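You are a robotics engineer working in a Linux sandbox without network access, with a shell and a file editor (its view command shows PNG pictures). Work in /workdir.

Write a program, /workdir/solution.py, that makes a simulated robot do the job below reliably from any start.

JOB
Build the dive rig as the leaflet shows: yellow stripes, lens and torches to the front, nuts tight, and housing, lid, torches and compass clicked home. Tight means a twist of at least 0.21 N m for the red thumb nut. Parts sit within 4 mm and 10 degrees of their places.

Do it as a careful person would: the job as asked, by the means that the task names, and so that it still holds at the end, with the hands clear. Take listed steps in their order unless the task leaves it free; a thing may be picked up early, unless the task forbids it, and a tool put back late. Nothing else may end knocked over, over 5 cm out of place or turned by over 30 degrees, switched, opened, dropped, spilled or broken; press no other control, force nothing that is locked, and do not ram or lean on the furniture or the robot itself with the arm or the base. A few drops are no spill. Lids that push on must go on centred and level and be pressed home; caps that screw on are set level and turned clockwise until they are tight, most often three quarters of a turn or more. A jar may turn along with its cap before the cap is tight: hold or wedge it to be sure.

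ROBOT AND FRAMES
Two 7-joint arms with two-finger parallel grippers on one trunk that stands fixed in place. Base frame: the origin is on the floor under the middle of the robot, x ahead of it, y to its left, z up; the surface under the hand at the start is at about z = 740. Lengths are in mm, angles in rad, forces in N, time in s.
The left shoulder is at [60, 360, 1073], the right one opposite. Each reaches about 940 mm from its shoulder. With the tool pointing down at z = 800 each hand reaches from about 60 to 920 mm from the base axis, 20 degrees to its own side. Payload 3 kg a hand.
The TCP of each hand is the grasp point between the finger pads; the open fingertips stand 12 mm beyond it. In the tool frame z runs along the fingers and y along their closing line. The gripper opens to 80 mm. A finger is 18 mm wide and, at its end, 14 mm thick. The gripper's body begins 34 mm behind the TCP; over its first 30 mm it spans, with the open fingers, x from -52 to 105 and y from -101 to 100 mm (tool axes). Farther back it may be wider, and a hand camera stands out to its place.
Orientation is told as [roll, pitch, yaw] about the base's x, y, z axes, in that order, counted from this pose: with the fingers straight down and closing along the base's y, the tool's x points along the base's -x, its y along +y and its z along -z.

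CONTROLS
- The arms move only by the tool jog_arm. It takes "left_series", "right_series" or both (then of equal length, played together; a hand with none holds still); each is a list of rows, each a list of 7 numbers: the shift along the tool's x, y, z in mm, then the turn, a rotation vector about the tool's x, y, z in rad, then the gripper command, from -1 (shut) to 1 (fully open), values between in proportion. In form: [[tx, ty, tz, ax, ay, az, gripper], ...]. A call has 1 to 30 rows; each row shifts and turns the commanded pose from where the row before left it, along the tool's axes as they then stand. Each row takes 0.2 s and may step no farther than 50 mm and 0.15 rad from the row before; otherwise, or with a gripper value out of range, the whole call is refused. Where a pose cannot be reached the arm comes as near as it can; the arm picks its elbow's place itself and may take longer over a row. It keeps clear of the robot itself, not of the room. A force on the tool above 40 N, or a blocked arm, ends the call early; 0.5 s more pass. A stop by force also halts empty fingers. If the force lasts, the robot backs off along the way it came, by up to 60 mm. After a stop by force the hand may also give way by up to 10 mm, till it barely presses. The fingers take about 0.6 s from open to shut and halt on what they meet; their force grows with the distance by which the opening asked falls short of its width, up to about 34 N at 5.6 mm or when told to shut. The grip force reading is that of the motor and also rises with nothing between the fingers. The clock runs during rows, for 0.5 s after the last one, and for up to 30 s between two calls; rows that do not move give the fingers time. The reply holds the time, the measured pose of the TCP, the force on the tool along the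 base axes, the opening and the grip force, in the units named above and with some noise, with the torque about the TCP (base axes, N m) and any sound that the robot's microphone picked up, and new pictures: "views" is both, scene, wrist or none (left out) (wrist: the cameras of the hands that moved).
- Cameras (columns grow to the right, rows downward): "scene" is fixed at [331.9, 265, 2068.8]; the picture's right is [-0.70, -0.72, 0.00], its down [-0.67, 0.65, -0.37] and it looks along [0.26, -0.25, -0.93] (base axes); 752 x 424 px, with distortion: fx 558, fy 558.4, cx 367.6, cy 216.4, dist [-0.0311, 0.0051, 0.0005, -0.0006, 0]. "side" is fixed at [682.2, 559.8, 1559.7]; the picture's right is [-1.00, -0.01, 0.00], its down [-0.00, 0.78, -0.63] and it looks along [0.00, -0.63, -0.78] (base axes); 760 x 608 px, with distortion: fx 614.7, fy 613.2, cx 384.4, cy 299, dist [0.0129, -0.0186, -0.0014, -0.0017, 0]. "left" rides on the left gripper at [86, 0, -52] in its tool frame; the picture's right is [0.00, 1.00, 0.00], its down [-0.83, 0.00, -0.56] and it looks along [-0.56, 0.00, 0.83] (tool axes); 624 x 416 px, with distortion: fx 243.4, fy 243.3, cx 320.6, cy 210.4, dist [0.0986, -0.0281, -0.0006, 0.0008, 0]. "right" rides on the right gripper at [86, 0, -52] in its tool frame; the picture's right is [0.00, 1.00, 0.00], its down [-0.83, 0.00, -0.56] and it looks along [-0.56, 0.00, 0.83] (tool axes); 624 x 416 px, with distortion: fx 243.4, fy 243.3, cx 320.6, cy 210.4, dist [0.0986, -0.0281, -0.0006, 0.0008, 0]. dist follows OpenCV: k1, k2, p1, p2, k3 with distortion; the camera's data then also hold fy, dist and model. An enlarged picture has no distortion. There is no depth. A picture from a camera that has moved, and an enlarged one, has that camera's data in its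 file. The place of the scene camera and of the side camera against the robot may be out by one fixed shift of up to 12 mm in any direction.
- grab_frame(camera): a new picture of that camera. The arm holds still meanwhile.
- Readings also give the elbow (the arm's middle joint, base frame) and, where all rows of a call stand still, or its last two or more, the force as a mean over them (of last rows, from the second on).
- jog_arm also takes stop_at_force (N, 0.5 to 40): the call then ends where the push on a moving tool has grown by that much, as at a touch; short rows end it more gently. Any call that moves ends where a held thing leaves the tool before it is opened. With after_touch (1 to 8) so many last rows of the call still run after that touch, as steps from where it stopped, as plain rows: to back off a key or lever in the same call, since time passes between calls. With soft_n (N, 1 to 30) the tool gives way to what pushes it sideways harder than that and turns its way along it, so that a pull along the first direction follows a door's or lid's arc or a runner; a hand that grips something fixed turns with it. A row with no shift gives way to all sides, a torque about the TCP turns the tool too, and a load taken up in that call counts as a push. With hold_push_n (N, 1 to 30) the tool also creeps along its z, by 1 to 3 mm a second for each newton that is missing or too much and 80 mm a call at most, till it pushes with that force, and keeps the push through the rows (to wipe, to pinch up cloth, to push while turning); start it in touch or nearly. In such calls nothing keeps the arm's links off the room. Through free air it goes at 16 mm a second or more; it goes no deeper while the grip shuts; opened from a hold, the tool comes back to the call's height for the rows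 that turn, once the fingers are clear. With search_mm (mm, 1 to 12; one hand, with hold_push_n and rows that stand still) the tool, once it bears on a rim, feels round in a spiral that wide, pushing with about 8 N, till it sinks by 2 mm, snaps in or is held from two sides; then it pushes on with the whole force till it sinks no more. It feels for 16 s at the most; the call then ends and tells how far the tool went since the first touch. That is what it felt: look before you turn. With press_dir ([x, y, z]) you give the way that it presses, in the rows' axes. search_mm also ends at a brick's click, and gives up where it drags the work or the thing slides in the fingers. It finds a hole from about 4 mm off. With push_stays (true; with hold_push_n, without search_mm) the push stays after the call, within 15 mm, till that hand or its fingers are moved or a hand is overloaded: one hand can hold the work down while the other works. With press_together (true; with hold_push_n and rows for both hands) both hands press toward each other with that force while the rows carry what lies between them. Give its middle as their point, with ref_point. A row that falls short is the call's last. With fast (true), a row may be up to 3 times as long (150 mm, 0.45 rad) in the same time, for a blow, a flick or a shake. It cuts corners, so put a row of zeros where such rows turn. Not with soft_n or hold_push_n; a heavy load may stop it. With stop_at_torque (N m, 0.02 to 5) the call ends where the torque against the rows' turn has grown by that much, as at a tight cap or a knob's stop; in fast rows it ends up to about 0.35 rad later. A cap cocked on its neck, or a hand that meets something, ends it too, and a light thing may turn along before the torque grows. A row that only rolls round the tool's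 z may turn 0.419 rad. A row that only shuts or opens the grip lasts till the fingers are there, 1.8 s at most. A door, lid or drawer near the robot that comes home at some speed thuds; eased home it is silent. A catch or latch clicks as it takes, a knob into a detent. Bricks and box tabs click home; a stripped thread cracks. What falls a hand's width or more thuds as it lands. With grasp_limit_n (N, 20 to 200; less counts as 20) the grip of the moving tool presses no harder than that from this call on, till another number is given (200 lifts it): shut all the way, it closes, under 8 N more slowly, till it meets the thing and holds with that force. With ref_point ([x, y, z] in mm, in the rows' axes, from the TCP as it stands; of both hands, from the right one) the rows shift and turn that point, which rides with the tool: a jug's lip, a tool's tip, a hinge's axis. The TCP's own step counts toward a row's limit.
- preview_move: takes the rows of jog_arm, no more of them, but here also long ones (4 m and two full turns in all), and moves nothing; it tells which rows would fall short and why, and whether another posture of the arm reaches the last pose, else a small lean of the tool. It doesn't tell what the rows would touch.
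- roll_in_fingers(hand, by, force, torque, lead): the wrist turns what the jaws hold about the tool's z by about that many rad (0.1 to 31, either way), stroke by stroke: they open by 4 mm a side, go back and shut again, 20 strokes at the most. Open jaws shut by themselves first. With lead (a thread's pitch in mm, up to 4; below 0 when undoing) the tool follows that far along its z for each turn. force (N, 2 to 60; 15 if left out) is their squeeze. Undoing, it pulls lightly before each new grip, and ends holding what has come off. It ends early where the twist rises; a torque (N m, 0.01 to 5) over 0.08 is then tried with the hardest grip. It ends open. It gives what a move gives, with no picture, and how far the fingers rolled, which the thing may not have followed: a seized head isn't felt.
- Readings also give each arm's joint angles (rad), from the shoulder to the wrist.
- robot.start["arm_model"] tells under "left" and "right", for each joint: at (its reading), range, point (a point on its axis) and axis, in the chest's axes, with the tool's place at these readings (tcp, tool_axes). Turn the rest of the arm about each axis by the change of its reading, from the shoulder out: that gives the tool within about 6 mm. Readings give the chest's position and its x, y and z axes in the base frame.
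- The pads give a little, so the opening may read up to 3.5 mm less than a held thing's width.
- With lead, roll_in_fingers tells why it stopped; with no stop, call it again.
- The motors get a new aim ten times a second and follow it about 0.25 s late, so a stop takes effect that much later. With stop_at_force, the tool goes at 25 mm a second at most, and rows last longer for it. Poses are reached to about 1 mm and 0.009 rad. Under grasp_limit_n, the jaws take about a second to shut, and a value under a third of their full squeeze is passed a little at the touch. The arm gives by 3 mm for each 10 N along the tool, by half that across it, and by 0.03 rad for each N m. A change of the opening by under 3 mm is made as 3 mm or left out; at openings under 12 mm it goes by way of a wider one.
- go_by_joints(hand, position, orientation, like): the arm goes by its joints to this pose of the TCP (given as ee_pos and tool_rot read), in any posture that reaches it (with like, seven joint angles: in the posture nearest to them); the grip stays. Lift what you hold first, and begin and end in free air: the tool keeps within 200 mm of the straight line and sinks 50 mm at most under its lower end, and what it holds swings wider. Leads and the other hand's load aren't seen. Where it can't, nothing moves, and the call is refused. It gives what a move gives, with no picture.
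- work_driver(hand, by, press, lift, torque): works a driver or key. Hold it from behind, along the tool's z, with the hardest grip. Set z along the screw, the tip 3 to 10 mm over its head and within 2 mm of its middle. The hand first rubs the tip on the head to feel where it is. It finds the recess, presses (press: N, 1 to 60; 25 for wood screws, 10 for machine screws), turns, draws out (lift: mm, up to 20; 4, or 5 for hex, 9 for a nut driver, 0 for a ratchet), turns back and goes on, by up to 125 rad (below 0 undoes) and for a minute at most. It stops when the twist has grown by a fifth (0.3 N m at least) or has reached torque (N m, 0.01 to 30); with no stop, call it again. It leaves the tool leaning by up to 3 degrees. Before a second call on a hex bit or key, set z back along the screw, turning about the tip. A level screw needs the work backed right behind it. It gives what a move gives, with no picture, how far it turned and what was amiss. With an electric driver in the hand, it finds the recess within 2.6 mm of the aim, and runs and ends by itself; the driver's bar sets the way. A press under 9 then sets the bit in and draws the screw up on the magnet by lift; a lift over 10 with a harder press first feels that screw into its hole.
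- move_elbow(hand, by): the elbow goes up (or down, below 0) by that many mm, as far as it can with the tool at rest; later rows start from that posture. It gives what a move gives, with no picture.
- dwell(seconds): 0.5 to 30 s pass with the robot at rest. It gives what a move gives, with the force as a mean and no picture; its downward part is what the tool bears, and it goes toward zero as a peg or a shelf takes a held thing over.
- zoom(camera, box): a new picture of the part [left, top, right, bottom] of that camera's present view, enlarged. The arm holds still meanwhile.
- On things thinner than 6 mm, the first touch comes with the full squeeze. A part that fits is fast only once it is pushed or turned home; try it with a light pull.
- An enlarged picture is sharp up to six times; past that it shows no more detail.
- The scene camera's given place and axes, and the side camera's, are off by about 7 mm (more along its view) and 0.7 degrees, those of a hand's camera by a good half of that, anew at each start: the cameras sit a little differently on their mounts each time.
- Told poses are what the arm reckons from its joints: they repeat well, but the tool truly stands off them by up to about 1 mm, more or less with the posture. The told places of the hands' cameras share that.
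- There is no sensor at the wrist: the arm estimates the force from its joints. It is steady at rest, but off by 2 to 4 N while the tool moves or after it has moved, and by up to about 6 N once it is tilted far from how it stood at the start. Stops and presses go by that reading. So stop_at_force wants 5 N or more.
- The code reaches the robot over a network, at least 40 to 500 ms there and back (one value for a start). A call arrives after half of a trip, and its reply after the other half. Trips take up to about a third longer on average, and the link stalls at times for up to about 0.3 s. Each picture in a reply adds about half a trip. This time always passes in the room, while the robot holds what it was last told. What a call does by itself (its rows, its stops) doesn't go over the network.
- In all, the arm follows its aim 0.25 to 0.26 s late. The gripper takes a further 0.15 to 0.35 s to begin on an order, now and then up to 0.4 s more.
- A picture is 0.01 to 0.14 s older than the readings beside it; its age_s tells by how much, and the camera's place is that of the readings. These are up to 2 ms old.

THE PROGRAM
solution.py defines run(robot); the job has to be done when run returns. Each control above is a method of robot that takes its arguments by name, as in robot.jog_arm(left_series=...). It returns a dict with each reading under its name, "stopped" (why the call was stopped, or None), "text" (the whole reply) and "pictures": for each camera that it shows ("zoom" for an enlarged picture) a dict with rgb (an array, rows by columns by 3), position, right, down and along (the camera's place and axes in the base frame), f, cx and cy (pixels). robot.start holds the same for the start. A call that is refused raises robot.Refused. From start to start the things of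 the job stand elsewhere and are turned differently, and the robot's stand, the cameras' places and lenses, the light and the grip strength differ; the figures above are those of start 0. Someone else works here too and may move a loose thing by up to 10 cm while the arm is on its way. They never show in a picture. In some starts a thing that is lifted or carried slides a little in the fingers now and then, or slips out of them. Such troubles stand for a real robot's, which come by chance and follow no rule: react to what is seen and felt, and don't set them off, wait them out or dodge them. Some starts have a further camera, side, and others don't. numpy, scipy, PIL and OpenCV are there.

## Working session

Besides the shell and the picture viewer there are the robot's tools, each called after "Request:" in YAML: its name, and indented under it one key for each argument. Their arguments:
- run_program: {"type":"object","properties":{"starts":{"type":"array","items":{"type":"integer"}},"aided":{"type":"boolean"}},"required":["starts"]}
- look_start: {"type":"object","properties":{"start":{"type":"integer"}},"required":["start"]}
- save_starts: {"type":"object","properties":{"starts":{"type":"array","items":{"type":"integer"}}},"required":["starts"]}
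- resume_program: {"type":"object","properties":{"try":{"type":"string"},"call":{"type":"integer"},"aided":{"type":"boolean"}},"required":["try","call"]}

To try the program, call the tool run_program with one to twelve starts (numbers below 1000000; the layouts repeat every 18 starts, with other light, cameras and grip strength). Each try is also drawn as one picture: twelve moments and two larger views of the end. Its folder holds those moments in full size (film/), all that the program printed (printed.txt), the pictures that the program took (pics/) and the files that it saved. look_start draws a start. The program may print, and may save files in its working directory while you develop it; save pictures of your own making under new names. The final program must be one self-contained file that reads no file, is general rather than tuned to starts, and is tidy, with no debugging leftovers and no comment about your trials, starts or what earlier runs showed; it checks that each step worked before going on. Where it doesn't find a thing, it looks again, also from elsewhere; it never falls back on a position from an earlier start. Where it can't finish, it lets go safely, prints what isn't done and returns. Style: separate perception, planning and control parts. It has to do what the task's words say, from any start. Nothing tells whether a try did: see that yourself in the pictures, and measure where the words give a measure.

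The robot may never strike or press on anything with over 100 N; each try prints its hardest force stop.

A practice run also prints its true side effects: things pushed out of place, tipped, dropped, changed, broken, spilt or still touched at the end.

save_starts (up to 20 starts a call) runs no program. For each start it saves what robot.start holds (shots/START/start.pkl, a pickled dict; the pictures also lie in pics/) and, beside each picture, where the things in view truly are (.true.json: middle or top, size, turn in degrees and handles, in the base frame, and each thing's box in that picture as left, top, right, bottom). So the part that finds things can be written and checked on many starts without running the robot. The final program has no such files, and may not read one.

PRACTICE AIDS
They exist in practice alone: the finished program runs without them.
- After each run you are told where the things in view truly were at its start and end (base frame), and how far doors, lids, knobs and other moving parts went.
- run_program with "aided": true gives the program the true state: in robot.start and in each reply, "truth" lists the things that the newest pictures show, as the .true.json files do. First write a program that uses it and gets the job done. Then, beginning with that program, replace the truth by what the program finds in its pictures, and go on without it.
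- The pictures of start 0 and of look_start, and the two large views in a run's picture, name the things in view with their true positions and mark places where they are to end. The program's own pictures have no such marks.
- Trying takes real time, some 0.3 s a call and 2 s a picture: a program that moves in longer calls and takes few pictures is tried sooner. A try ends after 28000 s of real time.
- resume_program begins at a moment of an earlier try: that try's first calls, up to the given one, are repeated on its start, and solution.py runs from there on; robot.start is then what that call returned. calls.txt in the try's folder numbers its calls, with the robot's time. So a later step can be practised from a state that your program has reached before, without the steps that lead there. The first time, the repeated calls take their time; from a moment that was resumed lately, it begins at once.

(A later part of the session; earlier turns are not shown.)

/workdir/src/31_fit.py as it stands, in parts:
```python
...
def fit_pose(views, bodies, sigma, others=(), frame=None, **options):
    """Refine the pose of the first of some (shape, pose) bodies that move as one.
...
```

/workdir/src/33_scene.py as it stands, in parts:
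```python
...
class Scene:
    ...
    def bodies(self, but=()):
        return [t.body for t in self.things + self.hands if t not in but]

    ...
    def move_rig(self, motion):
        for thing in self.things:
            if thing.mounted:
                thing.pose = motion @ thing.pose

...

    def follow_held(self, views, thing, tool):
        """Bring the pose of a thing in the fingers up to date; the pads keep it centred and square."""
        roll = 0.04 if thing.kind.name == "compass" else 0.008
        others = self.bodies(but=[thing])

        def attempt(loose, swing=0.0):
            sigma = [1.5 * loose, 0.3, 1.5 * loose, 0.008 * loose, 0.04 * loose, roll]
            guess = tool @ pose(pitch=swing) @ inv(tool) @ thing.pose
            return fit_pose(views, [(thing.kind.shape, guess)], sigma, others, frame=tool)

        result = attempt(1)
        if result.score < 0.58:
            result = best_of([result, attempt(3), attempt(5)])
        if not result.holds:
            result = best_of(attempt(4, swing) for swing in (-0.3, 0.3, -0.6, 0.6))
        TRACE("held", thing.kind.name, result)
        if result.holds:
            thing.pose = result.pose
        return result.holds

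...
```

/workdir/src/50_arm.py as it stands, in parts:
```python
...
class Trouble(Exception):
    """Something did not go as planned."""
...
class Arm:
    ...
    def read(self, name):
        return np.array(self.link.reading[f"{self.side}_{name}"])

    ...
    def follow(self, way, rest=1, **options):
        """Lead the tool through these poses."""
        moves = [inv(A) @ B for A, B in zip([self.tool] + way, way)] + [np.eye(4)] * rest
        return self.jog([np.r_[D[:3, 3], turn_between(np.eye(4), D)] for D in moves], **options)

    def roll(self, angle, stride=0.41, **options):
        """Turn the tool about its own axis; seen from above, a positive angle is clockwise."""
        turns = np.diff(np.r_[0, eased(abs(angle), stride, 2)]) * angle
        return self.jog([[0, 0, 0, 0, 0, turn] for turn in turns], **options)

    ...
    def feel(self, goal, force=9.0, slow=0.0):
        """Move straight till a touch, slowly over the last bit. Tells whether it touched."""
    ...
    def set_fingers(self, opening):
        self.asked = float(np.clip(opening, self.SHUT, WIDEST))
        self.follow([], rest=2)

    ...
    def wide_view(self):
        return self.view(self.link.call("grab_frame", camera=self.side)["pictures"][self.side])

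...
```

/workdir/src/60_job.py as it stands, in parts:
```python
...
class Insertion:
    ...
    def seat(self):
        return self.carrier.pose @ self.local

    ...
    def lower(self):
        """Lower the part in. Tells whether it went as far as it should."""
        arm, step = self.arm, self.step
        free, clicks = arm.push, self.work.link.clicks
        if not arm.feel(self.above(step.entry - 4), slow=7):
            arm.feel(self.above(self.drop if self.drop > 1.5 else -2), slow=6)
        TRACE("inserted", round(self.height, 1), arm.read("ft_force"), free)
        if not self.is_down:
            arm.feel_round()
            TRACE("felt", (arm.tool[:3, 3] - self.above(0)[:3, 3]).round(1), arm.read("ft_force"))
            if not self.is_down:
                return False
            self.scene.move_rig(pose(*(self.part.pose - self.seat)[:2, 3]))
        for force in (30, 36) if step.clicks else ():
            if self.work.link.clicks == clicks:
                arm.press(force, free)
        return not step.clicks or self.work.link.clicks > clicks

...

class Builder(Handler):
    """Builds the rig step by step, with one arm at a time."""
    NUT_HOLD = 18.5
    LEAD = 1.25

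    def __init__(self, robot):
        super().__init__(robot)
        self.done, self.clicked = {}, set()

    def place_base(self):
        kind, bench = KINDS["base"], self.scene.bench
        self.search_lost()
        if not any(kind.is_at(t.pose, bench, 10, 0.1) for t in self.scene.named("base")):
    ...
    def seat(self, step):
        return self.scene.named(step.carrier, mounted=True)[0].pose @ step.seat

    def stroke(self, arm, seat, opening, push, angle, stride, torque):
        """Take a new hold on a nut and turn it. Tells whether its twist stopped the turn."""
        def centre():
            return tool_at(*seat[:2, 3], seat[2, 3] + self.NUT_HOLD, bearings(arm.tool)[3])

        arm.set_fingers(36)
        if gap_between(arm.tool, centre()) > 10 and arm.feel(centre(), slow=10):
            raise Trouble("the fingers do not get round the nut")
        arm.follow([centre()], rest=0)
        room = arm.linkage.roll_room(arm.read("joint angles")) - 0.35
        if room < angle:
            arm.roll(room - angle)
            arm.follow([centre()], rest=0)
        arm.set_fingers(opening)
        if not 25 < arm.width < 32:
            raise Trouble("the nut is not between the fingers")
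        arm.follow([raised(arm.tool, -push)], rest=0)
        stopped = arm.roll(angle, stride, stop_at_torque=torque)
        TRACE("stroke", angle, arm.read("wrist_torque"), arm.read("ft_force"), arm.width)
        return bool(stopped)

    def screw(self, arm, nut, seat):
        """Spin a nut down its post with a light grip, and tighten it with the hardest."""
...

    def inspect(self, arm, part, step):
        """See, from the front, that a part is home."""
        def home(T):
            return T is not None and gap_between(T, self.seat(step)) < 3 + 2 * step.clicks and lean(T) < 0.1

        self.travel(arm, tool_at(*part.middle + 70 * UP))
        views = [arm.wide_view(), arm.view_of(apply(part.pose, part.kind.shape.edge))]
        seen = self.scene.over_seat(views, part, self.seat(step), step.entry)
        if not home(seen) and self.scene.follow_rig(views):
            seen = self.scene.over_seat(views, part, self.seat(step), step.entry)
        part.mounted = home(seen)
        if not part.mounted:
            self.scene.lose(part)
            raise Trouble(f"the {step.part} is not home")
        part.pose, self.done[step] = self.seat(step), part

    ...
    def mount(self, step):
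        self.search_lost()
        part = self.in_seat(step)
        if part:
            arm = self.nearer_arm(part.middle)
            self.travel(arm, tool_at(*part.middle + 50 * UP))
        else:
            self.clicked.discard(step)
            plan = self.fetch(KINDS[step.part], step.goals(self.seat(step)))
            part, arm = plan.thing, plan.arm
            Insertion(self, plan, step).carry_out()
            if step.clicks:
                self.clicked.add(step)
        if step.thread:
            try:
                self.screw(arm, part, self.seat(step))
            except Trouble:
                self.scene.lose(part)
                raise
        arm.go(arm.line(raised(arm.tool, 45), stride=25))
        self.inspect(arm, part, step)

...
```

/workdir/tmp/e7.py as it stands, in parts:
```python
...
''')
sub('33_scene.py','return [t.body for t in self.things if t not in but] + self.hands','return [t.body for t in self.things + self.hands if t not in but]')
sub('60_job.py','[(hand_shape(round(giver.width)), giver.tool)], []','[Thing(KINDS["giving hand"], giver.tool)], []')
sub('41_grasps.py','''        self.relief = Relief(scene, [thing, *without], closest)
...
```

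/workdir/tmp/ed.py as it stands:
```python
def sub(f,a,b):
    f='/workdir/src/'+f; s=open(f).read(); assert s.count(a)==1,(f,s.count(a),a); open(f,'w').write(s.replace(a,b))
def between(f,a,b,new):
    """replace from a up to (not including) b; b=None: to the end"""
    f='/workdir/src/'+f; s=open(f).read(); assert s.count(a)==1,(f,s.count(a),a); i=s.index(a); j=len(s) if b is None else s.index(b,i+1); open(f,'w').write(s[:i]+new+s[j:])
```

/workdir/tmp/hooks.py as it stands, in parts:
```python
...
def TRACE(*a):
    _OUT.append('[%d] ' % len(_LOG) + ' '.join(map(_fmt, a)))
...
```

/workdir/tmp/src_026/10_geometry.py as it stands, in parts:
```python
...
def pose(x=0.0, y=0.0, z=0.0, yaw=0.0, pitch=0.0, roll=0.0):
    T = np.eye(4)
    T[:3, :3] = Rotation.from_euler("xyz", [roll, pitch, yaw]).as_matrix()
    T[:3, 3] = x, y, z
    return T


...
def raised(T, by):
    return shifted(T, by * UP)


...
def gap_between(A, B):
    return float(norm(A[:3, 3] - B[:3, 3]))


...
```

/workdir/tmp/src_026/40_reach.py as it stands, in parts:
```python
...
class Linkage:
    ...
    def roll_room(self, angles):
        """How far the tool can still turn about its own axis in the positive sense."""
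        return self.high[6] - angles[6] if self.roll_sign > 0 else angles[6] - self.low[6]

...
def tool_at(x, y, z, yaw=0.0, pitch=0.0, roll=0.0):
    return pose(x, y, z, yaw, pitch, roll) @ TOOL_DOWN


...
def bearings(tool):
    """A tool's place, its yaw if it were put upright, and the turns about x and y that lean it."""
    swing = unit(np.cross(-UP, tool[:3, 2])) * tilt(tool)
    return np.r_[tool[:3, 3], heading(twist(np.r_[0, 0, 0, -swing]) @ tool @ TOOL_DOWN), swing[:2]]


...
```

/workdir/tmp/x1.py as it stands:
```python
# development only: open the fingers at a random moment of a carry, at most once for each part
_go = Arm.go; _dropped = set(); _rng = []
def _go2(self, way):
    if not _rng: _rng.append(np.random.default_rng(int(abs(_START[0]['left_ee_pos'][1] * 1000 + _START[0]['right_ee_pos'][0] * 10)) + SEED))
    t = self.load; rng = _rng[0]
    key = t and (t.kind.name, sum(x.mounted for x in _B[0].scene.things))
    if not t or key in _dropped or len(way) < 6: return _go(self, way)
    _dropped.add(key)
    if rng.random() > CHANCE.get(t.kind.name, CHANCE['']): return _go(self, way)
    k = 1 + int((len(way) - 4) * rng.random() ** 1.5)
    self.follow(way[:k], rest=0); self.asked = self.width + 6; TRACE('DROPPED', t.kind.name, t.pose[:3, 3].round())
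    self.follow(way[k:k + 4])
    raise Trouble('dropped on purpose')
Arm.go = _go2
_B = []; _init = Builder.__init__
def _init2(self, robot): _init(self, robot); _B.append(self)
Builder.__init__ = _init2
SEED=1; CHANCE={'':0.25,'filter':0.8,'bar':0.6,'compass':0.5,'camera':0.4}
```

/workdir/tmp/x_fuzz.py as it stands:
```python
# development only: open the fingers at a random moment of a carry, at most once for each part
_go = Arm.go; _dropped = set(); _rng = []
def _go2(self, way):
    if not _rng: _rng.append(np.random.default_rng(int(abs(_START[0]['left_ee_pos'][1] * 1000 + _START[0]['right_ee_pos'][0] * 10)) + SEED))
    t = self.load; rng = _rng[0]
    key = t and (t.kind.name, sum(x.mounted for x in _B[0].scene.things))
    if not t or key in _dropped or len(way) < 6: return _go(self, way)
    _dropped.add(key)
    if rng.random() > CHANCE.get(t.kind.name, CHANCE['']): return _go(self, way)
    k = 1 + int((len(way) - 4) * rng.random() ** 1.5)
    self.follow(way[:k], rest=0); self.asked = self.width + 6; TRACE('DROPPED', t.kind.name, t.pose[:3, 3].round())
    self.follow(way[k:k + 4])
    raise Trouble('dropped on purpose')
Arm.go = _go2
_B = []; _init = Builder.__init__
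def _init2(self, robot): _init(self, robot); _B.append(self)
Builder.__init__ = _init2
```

```bash
cd /workdir/tmp; python - <<'E'
from ed import *
sub('60_job.py','''            if not self.is_down:
                return False
            self.scene.move_rig(pose(*(self.part.pose - self.seat)[:2, 3]))
''','''        if not self.is_down:
            return False
''')
between('60_job.py','    def stroke(self, arm, seat','    def inspect(','')
sub('60_job.py','''class Builder(Handler):
    """Builds the rig step by step, with one arm at a time."""
    NUT_HOLD = 18.5
    LEAD = 1.25
''','''class Screwing:
    """A nut on its way down its post. Each stroke is centred on it anew, or it would walk the rig round."""
    HOLD, LEAD = 18.5, 1.25

    def __init__(self, scene, arm, nut, seat):
        self.scene, self.arm, self.nut, self.level = scene, arm, nut, seat[2, 3]

    def centre(self, views):
        """Take a further picture, and bring the open fingers round the nut's axis."""
        arm = self.arm
        views.append(arm.wide_view())
        self.scene.follow_nut(views, self.nut)
        goal = tool_at(*self.nut.pose[:2, 3], self.level + self.HOLD, bearings(arm.tool)[3])
        if gap_between(arm.tool, goal) > 10 and arm.feel(goal, slow=10):
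            raise Trouble("the fingers do not get round the nut")
        arm.follow([goal], rest=0)

    def stroke(self, opening, push, angle, stride, torque):
        """Take a new hold on the nut and turn it. Tells whether its twist stopped the turn."""
        arm, views = self.arm, []
        arm.set_fingers(36)
        self.centre(views)
        room = arm.linkage.roll_room(arm.read("joint angles")) - 0.35
        if room < angle:
            arm.roll(room - angle)
            self.centre(views)
        arm.set_fingers(opening)
        if not 25 < arm.width < 32:
            raise Trouble("the nut is not between the fingers")
        arm.follow([raised(arm.tool, -push)], rest=0)
        stopped = arm.roll(angle, stride, stop_at_torque=torque)
        TRACE("stroke", angle, bool(stopped), arm.read("wrist_torque"), arm.read("ft_force"), arm.width)
        return bool(stopped)

    def tighten(self):
        return self.stroke(self.arm.SHUT, 4, 0.8, 0.05, 0.38)

    def carry_out(self):
        """Spin the nut down with a light grip, and tighten it with the hardest till it holds twice."""
        expected = (self.nut.pose[2, 3] - self.level) / self.LEAD * 2 * pi
        for left in np.arange(expected, -30, -5):
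            stopped = self.stroke(28, 1, 5, 0.41, 0.45 if left > 13 else 0.25)
            self.nut.pose[2, 3] = self.level + max(left - 5, 0) * self.LEAD / (2 * pi)
            if (stopped or left < 0) and self.tighten() and self.tighten():
                self.arm.set_fingers(40)
                return
        raise Trouble("the nut does not get tight")


class Builder(Handler):
    """Builds the rig step by step, with one arm at a time."""
''')
sub('60_job.py','self.screw(arm, part, self.seat(step))','Screwing(self.scene, arm, part, self.seat(step)).carry_out()')
sub('33_scene.py','''    def follow_held(self''','''    def follow_nut(self, views, nut):
        """Bring the place of a nut on its post up to date."""
        result = fit_pose(views, [nut.body], [2, 2, 0.8, 0, 0, 0], self.bodies(but=[nut]))
        TRACE("nut", len(views), result)
        if result.holds:
            nut.pose = result.pose

    def follow_held(self''')
E
cat x1.py | tail -3; (cat x_fuzz.py; echo "SEED=11; CHANCE={'':0.22,'camera':0.6,'housing':0.5,'filter':0.5,'base':0.1,'weight':0.1,'grip':0.12,'float':0.12,'nut':0.15}") > x1.py; cd ..; python tmp/build.py extra=x1.py
```

```text
def _init2(self, robot): _init(self, robot); _B.append(self)
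Builder.__init__ = _init2
SEED=1; CHANCE={'':0.25,'filter':0.8,'bar':0.6,'compass':0.5,'camera':0.4}
```

Request:
run_program:
  starts: [21,38,39,41,42,43,44,45]

```text
start 21: the program ran to its end; ended at 1888 s after 852 calls; force stops 0; side effects: none; picture: runs/028_start21/film.png
truly, at the start (base frame, mm): blue rig base middle [631.0, -19.0, 805.0], turned -4.0 degrees; steel trim weight middle [629.0, 190.0, 750.0], turned -115.0 degrees; black hand grip middle [608.0, 114.0, 782.0], turned 145.0 degrees; steel trim weight middle [775.0, 187.0, 750.0], turned -20.0 degrees; black hand grip middle [757.0, 269.0, 786.0], turned -156.0 degrees; white rig camera middle [626.0, 294.0, 766.0], turned -89.0 degrees; orange slide filter middle [577.0, 182.0, 766.0], turned -89.0 degrees; blue top bar middle [673.0, -407.0, 771.0], turned 0.0 degrees; yellow float middle [567.0, -178.0, 762.0], turned -144.0 degrees; yellow float middle [691.0, -325.0, 766.0], turned -90.0 degrees; open-top rig housing middle [689.0, 295.0, 763.0], turned -89.0 degrees; teal housing lid middle [564.0, 293.0, 752.0], turned -89.0 degrees; red thumb nut middle [623.0, -257.0, 752.0], turned -90.0 degrees; red thumb nut middle [637.0, -339.0, 752.0], turned 105.0 degrees; black dive torch middle [769.0, -263.0, 779.0], turned -90.0 degrees; black dive torch middle [769.0, -331.0, 779.0], turned -90.0 degrees
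truly, at the end (base frame, mm): blue rig base middle [410.0, -2.0, 805.0], turned -89.0 degrees; steel trim weight middle [409.0, 90.0, 758.0], turned 36.0 degrees; black hand grip middle [408.0, 90.0, 806.0], turned 145.0 degrees; steel trim weight middle [410.0, -94.0, 758.0], turned -108.0 degrees; black hand grip middle [411.0, -95.0, 806.0], turned -155.0 degrees; white rig camera middle [412.0, -4.0, 778.0], turned -89.0 degrees; orange slide filter middle [390.0, -3.0, 785.0], turned 91.0 degrees; blue top bar middle [410.0, -2.0, 865.0], turned -90.0 degrees; yellow float middle [411.0, -48.0, 878.0], turned -144.0 degrees; yellow float middle [410.0, 43.0, 878.0], turned -108.0 degrees; open-top rig housing middle [409.0, -3.0, 771.0], turned -89.0 degrees; teal housing lid middle [414.0, -2.0, 798.0], turned -89.0 degrees; red thumb nut middle [411.0, -94.0, 864.0], turned 144.0 degrees; red thumb nut middle [408.0, 89.0, 864.0], turned 56.0 degrees; black dive torch middle [409.0, 132.0, 879.0], turned -89.0 degrees; black dive torch middle [411.0, -136.0, 879.0], turned -90.0 degrees
Trying again: dropped on purpose.
Trying again: dropped on purpose.
Trying again: the left arm did not get through (stopped in row 11 (left hand): the held thing left the tool; the commanded pose is now the measured one).
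Trying again: the left arm did not get through (stopped in row 14 (left hand): the held thing left the tool; the commanded pose is now the measured one).
Trying again: dropped on purpose.
Trying again: dropped on purpose.
not done []
calls 852 t 1887.4 cpu 254

start 38: the program ran to its end; ended at 636 s after 265 calls; force stops 0; side effects: none; picture: runs/028_start38/film.png
truly, at the start (base frame, mm): blue rig base middle [643.0, -13.0, 805.0], turned -135.0 degrees; steel trim weight middle [773.0, 219.0, 750.0], turned -90.0 degrees; black hand grip middle [800.0, 334.0, 786.0], turned -51.0 degrees; steel trim weight middle [684.0, 205.0, 750.0], turned -67.0 degrees; black hand grip middle [681.0, 136.0, 782.0], turned -9.0 degrees; white rig camera middle [641.0, 344.0, 766.0], turned 92.0 degrees; orange slide filter middle [585.0, 223.0, 766.0], turned -90.0 degrees; blue top bar middle [653.0, -399.0, 768.0], turned -9.0 degrees; yellow float middle [691.0, -207.0, 766.0], turned -90.0 degrees; yellow float middle [691.0, -275.0, 766.0], turned -90.0 degrees; open-top rig housing middle [698.0, 335.0, 763.0], turned -90.0 degrees; teal housing lid middle [573.0, 335.0, 752.0], turned -90.0 degrees; red thumb nut middle [623.0, -207.0, 752.0], turned -90.0 degrees; red thumb nut middle [623.0, -275.0, 752.0], turned -90.0 degrees; black dive torch middle [769.0, -213.0, 779.0], turned -90.0 degrees; black dive torch middle [769.0, -281.0, 779.0], turned -90.0 degrees
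truly, at the end (base frame, mm): blue rig base middle [421.0, 2.0, 805.0], turned -90.0 degrees; steel trim weight middle [773.0, 219.0, 750.0], turned -90.0 degrees; black hand grip middle [486.0, 334.0, 782.0], turned 104.0 degrees; steel trim weight middle [684.0, 205.0, 750.0], turned -67.0 degrees; black hand grip middle [699.0, 103.0, 782.0], turned 48.0 degrees; white rig camera middle [423.0, 300.0, 762.0], turned -29.0 degrees; orange slide filter middle [673.0, 299.0, 746.0], turned -23.0 degrees; blue top bar middle [653.0, -399.0, 768.0], turned -9.0 degrees; yellow float middle [691.0, -207.0, 766.0], turned -90.0 degrees; yellow float middle [691.0, -275.0, 766.0], turned -90.0 degrees; open-top rig housing middle [420.0, 2.0, 771.0], turned -90.0 degrees; teal housing lid middle [573.0, 335.0, 752.0], turned -90.0 degrees; red thumb nut middle [623.0, -207.0, 752.0], turned -90.0 degrees; red thumb nut middle [623.0, -275.0, 752.0], turned -90.0 degrees; black dive torch middle [769.0, -213.0, 779.0], turned -90.0 degrees; black dive torch middle [769.0, -281.0, 779.0], turned -90.0 degrees
Trying again: dropped on purpose.
Trying again: dropped on purpose.
Trying again: dropped on purpose.
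Trying again: the left arm did not get through (None).
Trying again: the left arm did not get through (None).
Trying again: the left arm did not get through (None).
Trying again: the left arm did not get through (None).
Trying again: the left arm did not get through (None).
Trying again: the left arm did not get through (None).
Trying again: the left arm did not get through (None).
GAVE UP the left arm did not get through (None)
not done ['camera', 'lid', 'filter', 'weight', 'weight', 'grip', 'grip', 'bar', 'nut', 'nut', 'compass', 'float', 'float', 'torch', 'torch']
calls 265 t 635.7 cpu 209

start 39: the program ran to its end; ended at 2145 s after 1104 calls; force stops 0; side effects: none; picture: runs/028_start39/film.png
truly, at the start (base frame, mm): blue rig base middle [631.0, -19.0, 805.0], turned -4.0 degrees; steel trim weight middle [629.0, 190.0, 750.0], turned -115.0 degrees; black hand grip middle [608.0, 114.0, 782.0], turned 145.0 degrees; steel trim weight middle [775.0, 187.0, 750.0], turned -20.0 degrees; black hand grip middle [757.0, 269.0, 786.0], turned -156.0 degrees; white rig camera middle [626.0, 294.0, 766.0], turned -89.0 degrees; orange slide filter middle [577.0, 182.0, 766.0], turned -89.0 degrees; blue top bar middle [673.0, -407.0, 771.0], turned 0.0 degrees; yellow float middle [567.0, -178.0, 762.0], turned -144.0 degrees; yellow float middle [691.0, -325.0, 766.0], turned -90.0 degrees; open-top rig housing middle [689.0, 295.0, 763.0], turned -89.0 degrees; teal housing lid middle [564.0, 293.0, 752.0], turned -89.0 degrees; red thumb nut middle [623.0, -257.0, 752.0], turned -90.0 degrees; red thumb nut middle [637.0, -339.0, 752.0], turned 105.0 degrees; black dive torch middle [769.0, -263.0, 779.0], turned -90.0 degrees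; black dive torch middle [769.0, -331.0, 779.0], turned -90.0 degrees
truly, at the end (base frame, mm): blue rig base middle [407.0, 1.0, 805.0], turned -92.0 degrees; steel trim weight middle [411.0, 93.0, 758.0], turned -147.0 degrees; black hand grip middle [412.0, 93.0, 806.0], turned -38.0 degrees; steel trim weight middle [403.0, -91.0, 758.0], turned -167.0 degrees; black hand grip middle [403.0, -91.0, 806.0], turned -92.0 degrees; white rig camera middle [411.0, 1.0, 778.0], turned -93.0 degrees; orange slide filter middle [388.0, 2.0, 785.0], turned 88.0 degrees; blue top bar middle [407.0, 1.0, 865.0], turned -93.0 degrees; yellow float middle [406.0, -45.0, 878.0], turned -122.0 degrees; yellow float middle [410.0, 46.0, 878.0], turned -93.0 degrees; open-top rig housing middle [407.0, 1.0, 771.0], turned -92.0 degrees; teal housing lid middle [411.0, 1.0, 798.0], turned -92.0 degrees; red thumb nut middle [404.0, -91.0, 864.0], turned 32.0 degrees; red thumb nut middle [411.0, 93.0, 864.0], turned 111.0 degrees; black dive torch middle [414.0, 134.0, 879.0], turned -93.0 degrees; black dive torch middle [401.0, -133.0, 879.0], turned -93.0 degrees
Trying again: the left arm did not get through (stopped in row 20 (left hand): the held thing left the tool; the commanded pose is now the measured one).
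Trying again: dropped on purpose.
Trying again: the left arm did not get through (stopped in row 14 (left hand): the held thing left the tool; the commanded pose is now the measured one).
Trying again: dropped on purpose.
Trying again: the nut does not go in.
Trying again: the right arm did not get through (stopped in row 10 (right hand): the held thing left the tool; the commanded pose is now the measured one).
Trying again: dropped on purpose.
Trying again: the right arm did not get through (stopped in row 4 (right hand): the held thing left the tool; the commanded pose is now the measured one).
Trying again: the hand met something on its way to the torch.
not done []
calls 1104 t 2145.1 cpu 280

start 41: the program ran to its end; ended at 1611 s after 901 calls; force stops 0; side effects: none; picture: runs/028_start41/film.png
truly, at the start (base frame, mm): blue rig base middle [694.0, 55.0, 805.0], turned -20.0 degrees; steel trim weight middle [834.0, 271.0, 750.0], turned -90.0 degrees; black hand grip middle [760.0, 275.0, 786.0], turned -54.0 degrees; steel trim weight middle [841.0, 190.0, 746.0], turned 56.0 degrees; black hand grip middle [640.0, 174.0, 782.0], turned -71.0 degrees; white rig camera middle [696.0, 387.0, 766.0], turned -90.0 degrees; orange slide filter middle [646.0, 275.0, 766.0], turned -90.0 degrees; blue top bar middle [727.0, -313.0, 771.0], turned 3.0 degrees; yellow float middle [624.0, -72.0, 762.0], turned -63.0 degrees; yellow float middle [727.0, -190.0, 766.0], turned -110.0 degrees; open-top rig housing middle [759.0, 387.0, 763.0], turned -90.0 degrees; teal housing lid middle [634.0, 387.0, 752.0], turned -90.0 degrees; red thumb nut middle [670.0, -166.0, 752.0], turned -87.0 degrees; red thumb nut middle [673.0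, -234.0, 752.0], turned -87.0 degrees; black dive torch middle [816.0, -165.0, 779.0], turned -87.0 degrees; black dive torch middle [819.0, -233.0, 779.0], turned -87.0 degrees
truly, at the end (base frame, mm): blue rig base middle [482.0, 0.0, 805.0], turned -89.0 degrees; steel trim weight middle [480.0, 92.0, 758.0], turned 61.0 degrees; black hand grip middle [483.0, -92.0, 806.0], turned 126.0 degrees; steel trim weight middle [483.0, -92.0, 758.0], turned 116.0 degrees; black hand grip middle [482.0, 93.0, 806.0], turned -71.0 degrees; white rig camera middle [486.0, 2.0, 778.0], turned -89.0 degrees; orange slide filter middle [462.0, 0.0, 785.0], turned -89.0 degrees; blue top bar middle [483.0, 0.0, 865.0], turned -89.0 degrees; yellow float middle [482.0, 46.0, 878.0], turned -62.0 degrees; yellow float middle [483.0, -46.0, 878.0], turned -109.0 degrees; open-top rig housing middle [481.0, 0.0, 771.0], turned -89.0 degrees; teal housing lid middle [486.0, 0.0, 798.0], turned 91.0 degrees; red thumb nut middle [483.0, -92.0, 864.0], turned -77.0 degrees; red thumb nut middle [481.0, 92.0, 864.0], turned -136.0 degrees; black dive torch middle [481.0, 134.0, 879.0], turned -89.0 degrees; black dive torch middle [484.0, -134.0, 879.0], turned -89.0 degrees
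Trying again: dropped on purpose.
Trying again: dropped on purpose.
Trying again: the fingers missed the filter.
Trying again: dropped on purpose.
Trying again: the right arm did not get through (stopped in row 10 (right hand): the held thing left the tool; the commanded pose is now the measured one).
not done []
calls 901 t 1611.3 cpu 197

start 42: the program ran to its end; ended at 1809 s after 857 calls; force stops 0; side effects: none; picture: runs/028_start42/film.png
truly, at the start (base frame, mm): blue rig base middle [717.0, -74.0, 805.0], turned -93.0 degrees; steel trim weight middle [603.0, 93.0, 746.0], turned -44.0 degrees; black hand grip middle [836.0, 270.0, 786.0], turned -33.0 degrees; steel trim weight middle [752.0, 205.0, 750.0], turned 133.0 degrees; black hand grip middle [820.0, 68.0, 782.0], turned 120.0 degrees; white rig camera middle [694.0, 295.0, 766.0], turned -91.0 degrees; orange slide filter middle [643.0, 184.0, 766.0], turned -91.0 degrees; blue top bar middle [723.0, -407.0, 771.0], turned 0.0 degrees; yellow float middle [814.0, -188.0, 762.0], turned -26.0 degrees; yellow float middle [744.0, -301.0, 766.0], turned -154.0 degrees; open-top rig housing middle [757.0, 295.0, 763.0], turned -91.0 degrees; teal housing lid middle [632.0, 296.0, 752.0], turned -91.0 degrees; red thumb nut middle [684.0, -243.0, 752.0], turned 17.0 degrees; red thumb nut middle [673.0, -325.0, 752.0], turned -90.0 degrees; black dive torch middle [819.0, -263.0, 779.0], turned -90.0 degrees; black dive torch middle [819.0, -331.0, 779.0], turned -90.0 degrees
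truly, at the end (base frame, mm): blue rig base middle [479.0, 2.0, 805.0], turned -90.0 degrees; steel trim weight middle [478.0, 94.0, 758.0], turned 73.0 degrees; black hand grip middle [479.0, 94.0, 806.0], turned 147.0 degrees; steel trim weight middle [480.0, -90.0, 758.0], turned 134.0 degrees; black hand grip middle [479.0, -90.0, 806.0], turned -44.0 degrees; white rig camera middle [483.0, 1.0, 778.0], turned -89.0 degrees; orange slide filter middle [459.0, 1.0, 785.0], turned 91.0 degrees; blue top bar middle [480.0, 2.0, 865.0], turned -90.0 degrees; yellow float middle [814.0, -188.0, 762.0], turned -26.0 degrees; yellow float middle [744.0, -301.0, 766.0], turned -154.0 degrees; open-top rig housing middle [478.0, 2.0, 771.0], turned -90.0 degrees; teal housing lid middle [483.0, 2.0, 798.0], turned 90.0 degrees; red thumb nut middle [479.0, 94.0, 864.0], turned -66.0 degrees; red thumb nut middle [482.0, -56.0, 766.0], turned 125.0 degrees; black dive torch middle [819.0, -263.0, 779.0], turned -90.0 degrees; black dive torch middle [819.0, -331.0, 779.0], turned -90.0 degrees
Trying again: dropped on purpose.
Trying again: the left arm did not get through (stopped in row 6 (left hand): the held thing left the tool; the commanded pose is now the measured one).
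Trying again: dropped on purpose.
Trying again: the left arm did not get through (stopped in row 7 (left hand): the held thing left the tool; the commanded pose is now the measured one).
Trying again: dropped on purpose.
Trying again: dropped on purpose.
GAVE UP no nut was found
not done ['nut', 'compass', 'float', 'float', 'torch', 'torch']
calls 857 t 1809.2 cpu 313

start 43: the program ran to its end; ended at 1325 s after 685 calls; force stops 0; side effects: none; picture: runs/028_start43/film.png
truly, at the start (base frame, mm): blue rig base middle [670.0, 39.0, 805.0], turned 23.0 degrees; steel trim weight middle [772.0, 219.0, 750.0], turned -92.0 degrees; black hand grip middle [781.0, 340.0, 786.0], turned -92.0 degrees; steel trim weight middle [706.0, 221.0, 750.0], turned -92.0 degrees; black hand grip middle [634.0, 248.0, 786.0], turned 133.0 degrees; white rig camera middle [639.0, 340.0, 766.0], turned -92.0 degrees; orange slide filter middle [585.0, 230.0, 766.0], turned -92.0 degrees; blue top bar middle [673.0, -357.0, 771.0], turned 0.0 degrees; yellow float middle [685.0, -220.0, 766.0], turned 19.0 degrees; yellow float middle [565.0, -136.0, 762.0], turned -30.0 degrees; open-top rig housing middle [720.0, 315.0, 763.0], turned -89.0 degrees; teal housing lid middle [577.0, 342.0, 752.0], turned -92.0 degrees; red thumb nut middle [623.0, -207.0, 752.0], turned -90.0 degrees; red thumb nut middle [623.0, -275.0, 752.0], turned -90.0 degrees; black dive torch middle [769.0, -213.0, 779.0], turned -90.0 degrees; black dive torch middle [769.0, -281.0, 779.0], turned -90.0 degrees
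truly, at the end (base frame, mm): blue rig base middle [421.0, 2.0, 805.0], turned -90.0 degrees; steel trim weight middle [422.0, -90.0, 758.0], turned -47.0 degrees; black hand grip middle [421.0, -90.0, 806.0], turned -92.0 degrees; steel trim weight middle [421.0, 95.0, 758.0], turned -37.0 degrees; black hand grip middle [421.0, 94.0, 806.0], turned 133.0 degrees; white rig camera middle [424.0, 3.0, 778.0], turned -90.0 degrees; orange slide filter middle [402.0, 2.0, 785.0], turned -90.0 degrees; blue top bar middle [421.0, 3.0, 865.0], turned -90.0 degrees; yellow float middle [420.0, 49.0, 878.0], turned 19.0 degrees; yellow float middle [421.0, -43.0, 878.0], turned 149.0 degrees; open-top rig housing middle [420.0, 2.0, 771.0], turned -90.0 degrees; teal housing lid middle [425.0, 2.0, 798.0], turned 90.0 degrees; red thumb nut middle [421.0, -90.0, 864.0], turned -22.0 degrees; red thumb nut middle [421.0, 94.0, 864.0], turned -107.0 degrees; black dive torch middle [421.0, 137.0, 879.0], turned -90.0 degrees; black dive torch middle [421.0, -131.0, 879.0], turned -90.0 degrees
Trying again: dropped on purpose.
Trying again: dropped on purpose.
not done []
calls 685 t 1325.2 cpu 134

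start 44: the program ran to its end; ended at 1762 s after 886 calls; force stops 0; side effects: none; picture: runs/028_start44/film.png
truly, at the start (base frame, mm): blue rig base middle [640.0, -54.0, 805.0], turned -172.0 degrees; steel trim weight middle [756.0, 108.0, 750.0], turned -40.0 degrees; black hand grip middle [777.0, 241.0, 786.0], turned -90.0 degrees; steel trim weight middle [644.0, 117.0, 750.0], turned -65.0 degrees; black hand grip middle [605.0, 39.0, 782.0], turned -76.0 degrees; white rig camera middle [635.0, 235.0, 766.0], turned -90.0 degrees; orange slide filter middle [585.0, 123.0, 766.0], turned -90.0 degrees; blue top bar middle [705.0, -495.0, 769.0], turned 175.0 degrees; yellow float middle [704.0, -343.0, 766.0], turned 49.0 degrees; yellow float middle [771.0, -226.0, 762.0], turned 110.0 degrees; open-top rig housing middle [698.0, 235.0, 763.0], turned -90.0 degrees; teal housing lid middle [573.0, 235.0, 752.0], turned -90.0 degrees; red thumb nut middle [623.0, -307.0, 752.0], turned -90.0 degrees; red thumb nut middle [637.0, -378.0, 752.0], turned 164.0 degrees; black dive torch middle [769.0, -313.0, 779.0], turned -90.0 degrees; black dive torch middle [769.0, -381.0, 779.0], turned -90.0 degrees
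truly, at the end (base frame, mm): blue rig base middle [422.0, 1.0, 805.0], turned -89.0 degrees; steel trim weight middle [419.0, 93.0, 758.0], turned 67.0 degrees; black hand grip middle [420.0, 92.0, 806.0], turned 97.0 degrees; steel trim weight middle [423.0, -91.0, 758.0], turned 161.0 degrees; black hand grip middle [423.0, -91.0, 806.0], turned -74.0 degrees; white rig camera middle [425.0, 2.0, 778.0], turned -87.0 degrees; orange slide filter middle [403.0, 0.0, 785.0], turned -88.0 degrees; blue top bar middle [422.0, 1.0, 865.0], turned -89.0 degrees; yellow float middle [421.0, 47.0, 878.0], turned 50.0 degrees; yellow float middle [423.0, -44.0, 878.0], turned -108.0 degrees; open-top rig housing middle [421.0, 1.0, 771.0], turned -88.0 degrees; teal housing lid middle [426.0, 1.0, 798.0], turned -89.0 degrees; red thumb nut middle [424.0, -91.0, 864.0], turned -92.0 degrees; red thumb nut middle [419.0, 93.0, 864.0], turned 177.0 degrees; black dive torch middle [419.0, 135.0, 879.0], turned -89.0 degrees; black dive torch middle [424.0, -133.0, 879.0], turned -89.0 degrees
Trying again: dropped on purpose.
Trying again: dropped on purpose.
Trying again: dropped on purpose.
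Trying again: dropped on purpose.
not done []
calls 886 t 1761.4 cpu 283

start 45: the program ran to its end; ended at 1607 s after 834 calls; force stops 0; side effects: lr lamp0 is still touched; picture: runs/028_start45/film.png
truly, at the start (base frame, mm): blue rig base middle [620.0, -4.0, 805.0], turned -16.0 degrees; steel trim weight middle [560.0, 148.0, 746.0], turned 176.0 degrees; black hand grip middle [641.0, 251.0, 786.0], turned 58.0 degrees; steel trim weight middle [703.0, 241.0, 750.0], turned -91.0 degrees; black hand grip middle [738.0, 134.0, 782.0], turned -120.0 degrees; white rig camera middle [789.0, 222.0, 766.0], turned 88.0 degrees; orange slide filter middle [585.0, 223.0, 766.0], turned -90.0 degrees; blue top bar middle [715.0, -358.0, 771.0], turned -176.0 degrees; yellow float middle [604.0, -128.0, 762.0], turned -160.0 degrees; yellow float middle [699.0, -255.0, 766.0], turned -135.0 degrees; open-top rig housing middle [698.0, 335.0, 763.0], turned -90.0 degrees; teal housing lid middle [573.0, 335.0, 752.0], turned -90.0 degrees; red thumb nut middle [623.0, -207.0, 752.0], turned -90.0 degrees; red thumb nut middle [623.0, -275.0, 752.0], turned -90.0 degrees; black dive torch middle [769.0, -213.0, 779.0], turned -90.0 degrees; black dive torch middle [769.0, -281.0, 779.0], turned -90.0 degrees
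truly, at the end (base frame, mm): blue rig base middle [419.0, 1.0, 805.0], turned -90.0 degrees; steel trim weight middle [420.0, 92.0, 758.0], turned -94.0 degrees; black hand grip middle [419.0, 92.0, 806.0], turned 58.0 degrees; steel trim weight middle [419.0, -91.0, 758.0], turned 149.0 degrees; black hand grip middle [420.0, -91.0, 806.0], turned -91.0 degrees; white rig camera middle [422.0, 0.0, 778.0], turned -90.0 degrees; orange slide filter middle [399.0, 0.0, 785.0], turned 90.0 degrees; blue top bar middle [419.0, 1.0, 865.0], turned -90.0 degrees; yellow float middle [419.0, -45.0, 878.0], turned -76.0 degrees; yellow float middle [419.0, 47.0, 878.0], turned -136.0 degrees; open-top rig housing middle [418.0, 1.0, 771.0], turned -90.0 degrees; teal housing lid middle [423.0, 1.0, 798.0], turned 90.0 degrees; red thumb nut middle [419.0, 93.0, 864.0], turned -155.0 degrees; red thumb nut middle [419.0, -91.0, 864.0], turned 8.0 degrees; black dive torch middle [417.0, -162.0, 898.0], turned -88.0 degrees; black dive torch middle [769.0, -281.0, 779.0], turned -90.0 degrees
Trying again: dropped on purpose.
Trying again: dropped on purpose.
Trying again: the fingers missed the filter.
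Trying again: dropped on purpose.
Trying again: dropped on purpose.
Trying again: dropped on purpose.
Trying again: the right arm did not get through (None).
Trying again: the right arm did not get through (stopped in row 16 (right hand): the arm was blocked (forearm on something outside); the commanded pose is now the measured one).
Trying again: the right arm did not get through (stopped in row 3 (right hand): the arm was blocked (forearm on something outside); the commanded pose is now the measured one).
Trying again: the right arm did not get through (stopped in row 3 (right hand): the arm was blocked (forearm on something outside); the commanded pose is now the measured one).
Trying again: the right arm did not get through (stopped in row 3 (right hand): the arm was blocked (forearm on something outside); the commanded pose is now the measured one).
Trying again: the right arm did not get through (stopped in row 2 (right hand): the arm was blocked (forearm on something outside); the commanded pose is now the measured one).
Trying again: the right arm did not get through (stopped in row 2 (right hand): the arm was blocked (forearm on something outside); the commanded pose is now the measured one).
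Trying again: the right arm did not get through (stopped in row 2 (right hand): the arm was blocked (forearm on something outside); the commanded pose is now the measured one).
GAVE UP the right arm did not get through (stopped in row 2 (right hand): the arm was blocked (forearm on something outside); the commanded pose is now the measured one)
not done ['torch', 'torch']
calls 834 t 1607.2 cpu 191
```

```bash
cd /workdir; grep -v "suspect\|confirm\| rig #" runs/028_start38/trace.txt | sed 's/ x=[^ ]*//' | tail -n 48 | head -36 | cut -c1-260
```

```text
[207] ===== T207 t=514.4 cpu 172
[209] elbow [ 367.1  423.1 1165. ] [-209. -151.  207.] [ 218.2  334.  1357.9]
[212]    ! move_elbow 524.20  | left hand out of reach, approached as far as the arm can: row 1
[212] elbow [ 344.   380.9 1234. ] [-39. -97.  41.] [ 344.   380.9 1234. ]
[215]    ! move_elbow 534.40  | left hand out of reach, approached as far as the arm can: row 1
[215] elbow [ 344.9  404.8 1226. ] [ -32. -105.   44.] [ 339.9  393.  1237. ]
[217]    ! jog_arm 536.30  | left hand out of reach, approached as far as the arm can: row 3 (row 3: joint 1 at its end (1 is at the shoulder); short by 6.0 mm and 0.0 rad)
[218]    ! jog_arm 537.30  | left hand out of reach, approached as far as the arm can: row 1 (row 1: joint 1 at its end (1 is at the shoulder); short by 9.0 mm and 0.0 rad)
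[218] TROUBLE the left arm did not get through (None)
[218] ===== T218 t=537.3 cpu 180
[220] elbow [ 365.1  431.  1163.8] [-192. -159.  203.] [ 229.1  337.  1352.1]
[223]    ! move_elbow 546.90  | left hand out of reach, approached as far as the arm can: row 1
[223] elbow [ 348.1  376.1 1224.9] [-33. -89.  38.] [ 348.   375.9 1226. ]
[226]    ! move_elbow 556.00  | left hand out of reach, approached as far as the arm can: row 1
[226] elbow [ 343.8  404.9 1227.8] [ -31. -105.   44.] [ 339.   393.1 1240. ]
[228]    ! jog_arm 558.20  | left hand out of reach, approached as far as the arm can: row 3 (row 3: joint 1 at its end (1 is at the shoulder); short by 5.0 mm and 0.0 rad)
[229]    ! jog_arm 559.20  | left hand out of reach, approached as far as the arm can: row 1 (row 1: joint 1 at its end (1 is at the shoulder); short by 7.0 mm and 0.0 rad)
[229] TROUBLE the left arm did not get through (None)
[229] ===== T229 t=559.2 cpu 186
[231] elbow [ 363.9  447.9 1152.9] [-195. -167.  217.] [ 223.1  347.  1356. ]
[234]    ! move_elbow 568.70  | left hand out of reach, approached as far as the arm can: row 1
[234] elbow [ 346.   372.1 1230. ] [-39. -93.  40.] [ 346.   372.1 1230. ]
[237]    ! move_elbow 579.80  | left hand out of reach, approached as far as the arm can: row 1
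[237] elbow [ 344.9  405.9 1226. ] [ -31. -106.   44.] [ 335.1  380.9 1247. ]
[239]    ! jog_arm 581.90  | left hand out of reach, approached as far as the arm can: row 3 (row 3: joint 1 at its end (1 is at the shoulder); short by 6.0 mm and 0.0 rad)
[240]    ! jog_arm 582.80  | left hand out of reach, approached as far as the arm can: row 1 (row 1: joint 1 at its end (1 is at the shoulder); short by 8.0 mm and 0.0 rad)
[240] TROUBLE the left arm did not get through (None)
[240] ===== T240 t=582.8 cpu 195
[242] elbow [ 351.   465.9 1175.8] [-205. -172.  205.] [ 179.9  335.8 1376. ]
[245]    ! move_elbow 592.60  | left hand out of reach, approached as far as the arm can: row 1
[245] elbow [ 344.   375.9 1233.3] [-41. -97.  42.] [ 344.   375.9 1233.3]
[248]    ! move_elbow 602.50  | left hand out of reach, approached as far as the arm can: row 1
[248] elbow [ 345.   407.1 1224.9] [ -32. -107.   45.] [ 336.2  383.1 1246.2]
[250]    ! jog_arm 604.50  | left hand out of reach, approached as far as the arm can: row 3 (row 3: joint 1 at its end (1 is at the shoulder); short by 6.0 mm and 0.0 rad)
[251]    ! jog_arm 605.60  | left hand out of reach, approached as far as the arm can: row 1 (row 1: joint 1 at its end (1 is at the shoulder); short by 7.0 mm and 0.0 rad)
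[251] TROUBLE the left arm did not get through (None)
```

```bash
cd /workdir; sed -n '/===== 14_torch/,$p' runs/028_start45/trace.txt | grep -v "suspect\|confirm\| rig #" | sed 's/ x=[^ ]*//' | head -30 | cut -c1-330
```

```text
[803] ===== 14_torch t=1550.3 cpu 188
[803] plan torch True 1.00 0.00 w 29.80
[805]    ! move_elbow 1556.40  | right hand out of reach, approached as far as the arm can: row 1
[805] elbow [ 345.2 -420.  1220.1] [-26. 113.  44.] [ 339.  -393.1 1239.8]
[807] take torch right [ 770.54 -213.19  798.31   -0.      0.     -0.  ] 46 [-17.8 -21.9]
[812] gripped 29.00 [-0.5 -0.6  0.5]
[814]    ! jog_arm 1577.40  | right hand out of reach, approached as far as the arm can: row 19 (row 19: joint 1 at its end (1 is at the shoulder); short by 15.0 mm and 0.0 rad)
[814] TROUBLE the right arm did not get through (None)
[814] ===== T814 t=1577.4 cpu 189
[816]    ! jog_arm 1583.40 stopped in row 16 (right hand): the arm was blocked (forearm on something outside); the commanded pose is now  | the right forearm leant on something, up to 60 N
[816] TROUBLE the right arm did not get through (stopped in row 16 (right hand): the arm was blocked (forearm on something outside); the commanded pose is now the measured one)
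[816] ===== T816 t=1583.4 cpu 190
[818]    ! jog_arm 1586.70 stopped in row 3 (right hand): the arm was blocked (forearm on something outside); the commanded pose is now t | the right forearm leant on something, up to 25 N
[818] TROUBLE the right arm did not get through (stopped in row 3 (right hand): the arm was blocked (forearm on something outside); the commanded pose is now the measured one)
[818] ===== T818 t=1586.7 cpu 190
[820]    ! jog_arm 1590.00 stopped in row 3 (right hand): the arm was blocked (forearm on something outside); the commanded pose is now t | the right forearm leant on something, up to 24 N
[820] TROUBLE the right arm did not get through (stopped in row 3 (right hand): the arm was blocked (forearm on something outside); the commanded pose is now the measured one)
[820] ===== T820 t=1590.0 cpu 190
[822]    ! jog_arm 1592.50 stopped in row 3 (right hand): the arm was blocked (forearm on something outside); the commanded pose is now t | the right forearm leant on something, up to 34 N
[822] TROUBLE the right arm did not get through (stopped in row 3 (right hand): the arm was blocked (forearm on something outside); the commanded pose is now the measured one)
[822] ===== T822 t=1592.5 cpu 190
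[823]    ! jog_arm 1593.70  | the right forearm leant on something, up to 11 N
[824]    ! jog_arm 1594.90 stopped in row 2 (right hand): the arm was blocked (forearm on something outside); the commanded pose is now t | the right forearm leant on something, up to 38 N / hardest press of base, trunk or arm so far: 36 N
[824] TROUBLE the right arm did not get through (stopped in row 2 (right hand): the arm was blocked (forearm on something outside); the commanded pose is now the measured one)
[824] ===== T824 t=1594.9 cpu 190
[825]    ! jog_arm 1596.00  | the right forearm leant on something, up to 27 N / hardest press of base, trunk or arm so far: 36 N
[826]    ! jog_arm 1597.20 stopped in row 2 (right hand): the arm was blocked (forearm on something outside); the commanded pose is now t | the right forearm leant on something, up to 40 N / hardest press of base, trunk or arm so far: 38 N
[826] TROUBLE the right arm did not get through (stopped in row 2 (right hand): the arm was blocked (forearm on something outside); the commanded pose is now the measured one)
[826] ===== T826 t=1597.2 cpu 190
[827]    ! jog_arm 1598.30  | the right forearm leant on something, up to 29 N / hardest press of base, trunk or arm so far: 38 N
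```

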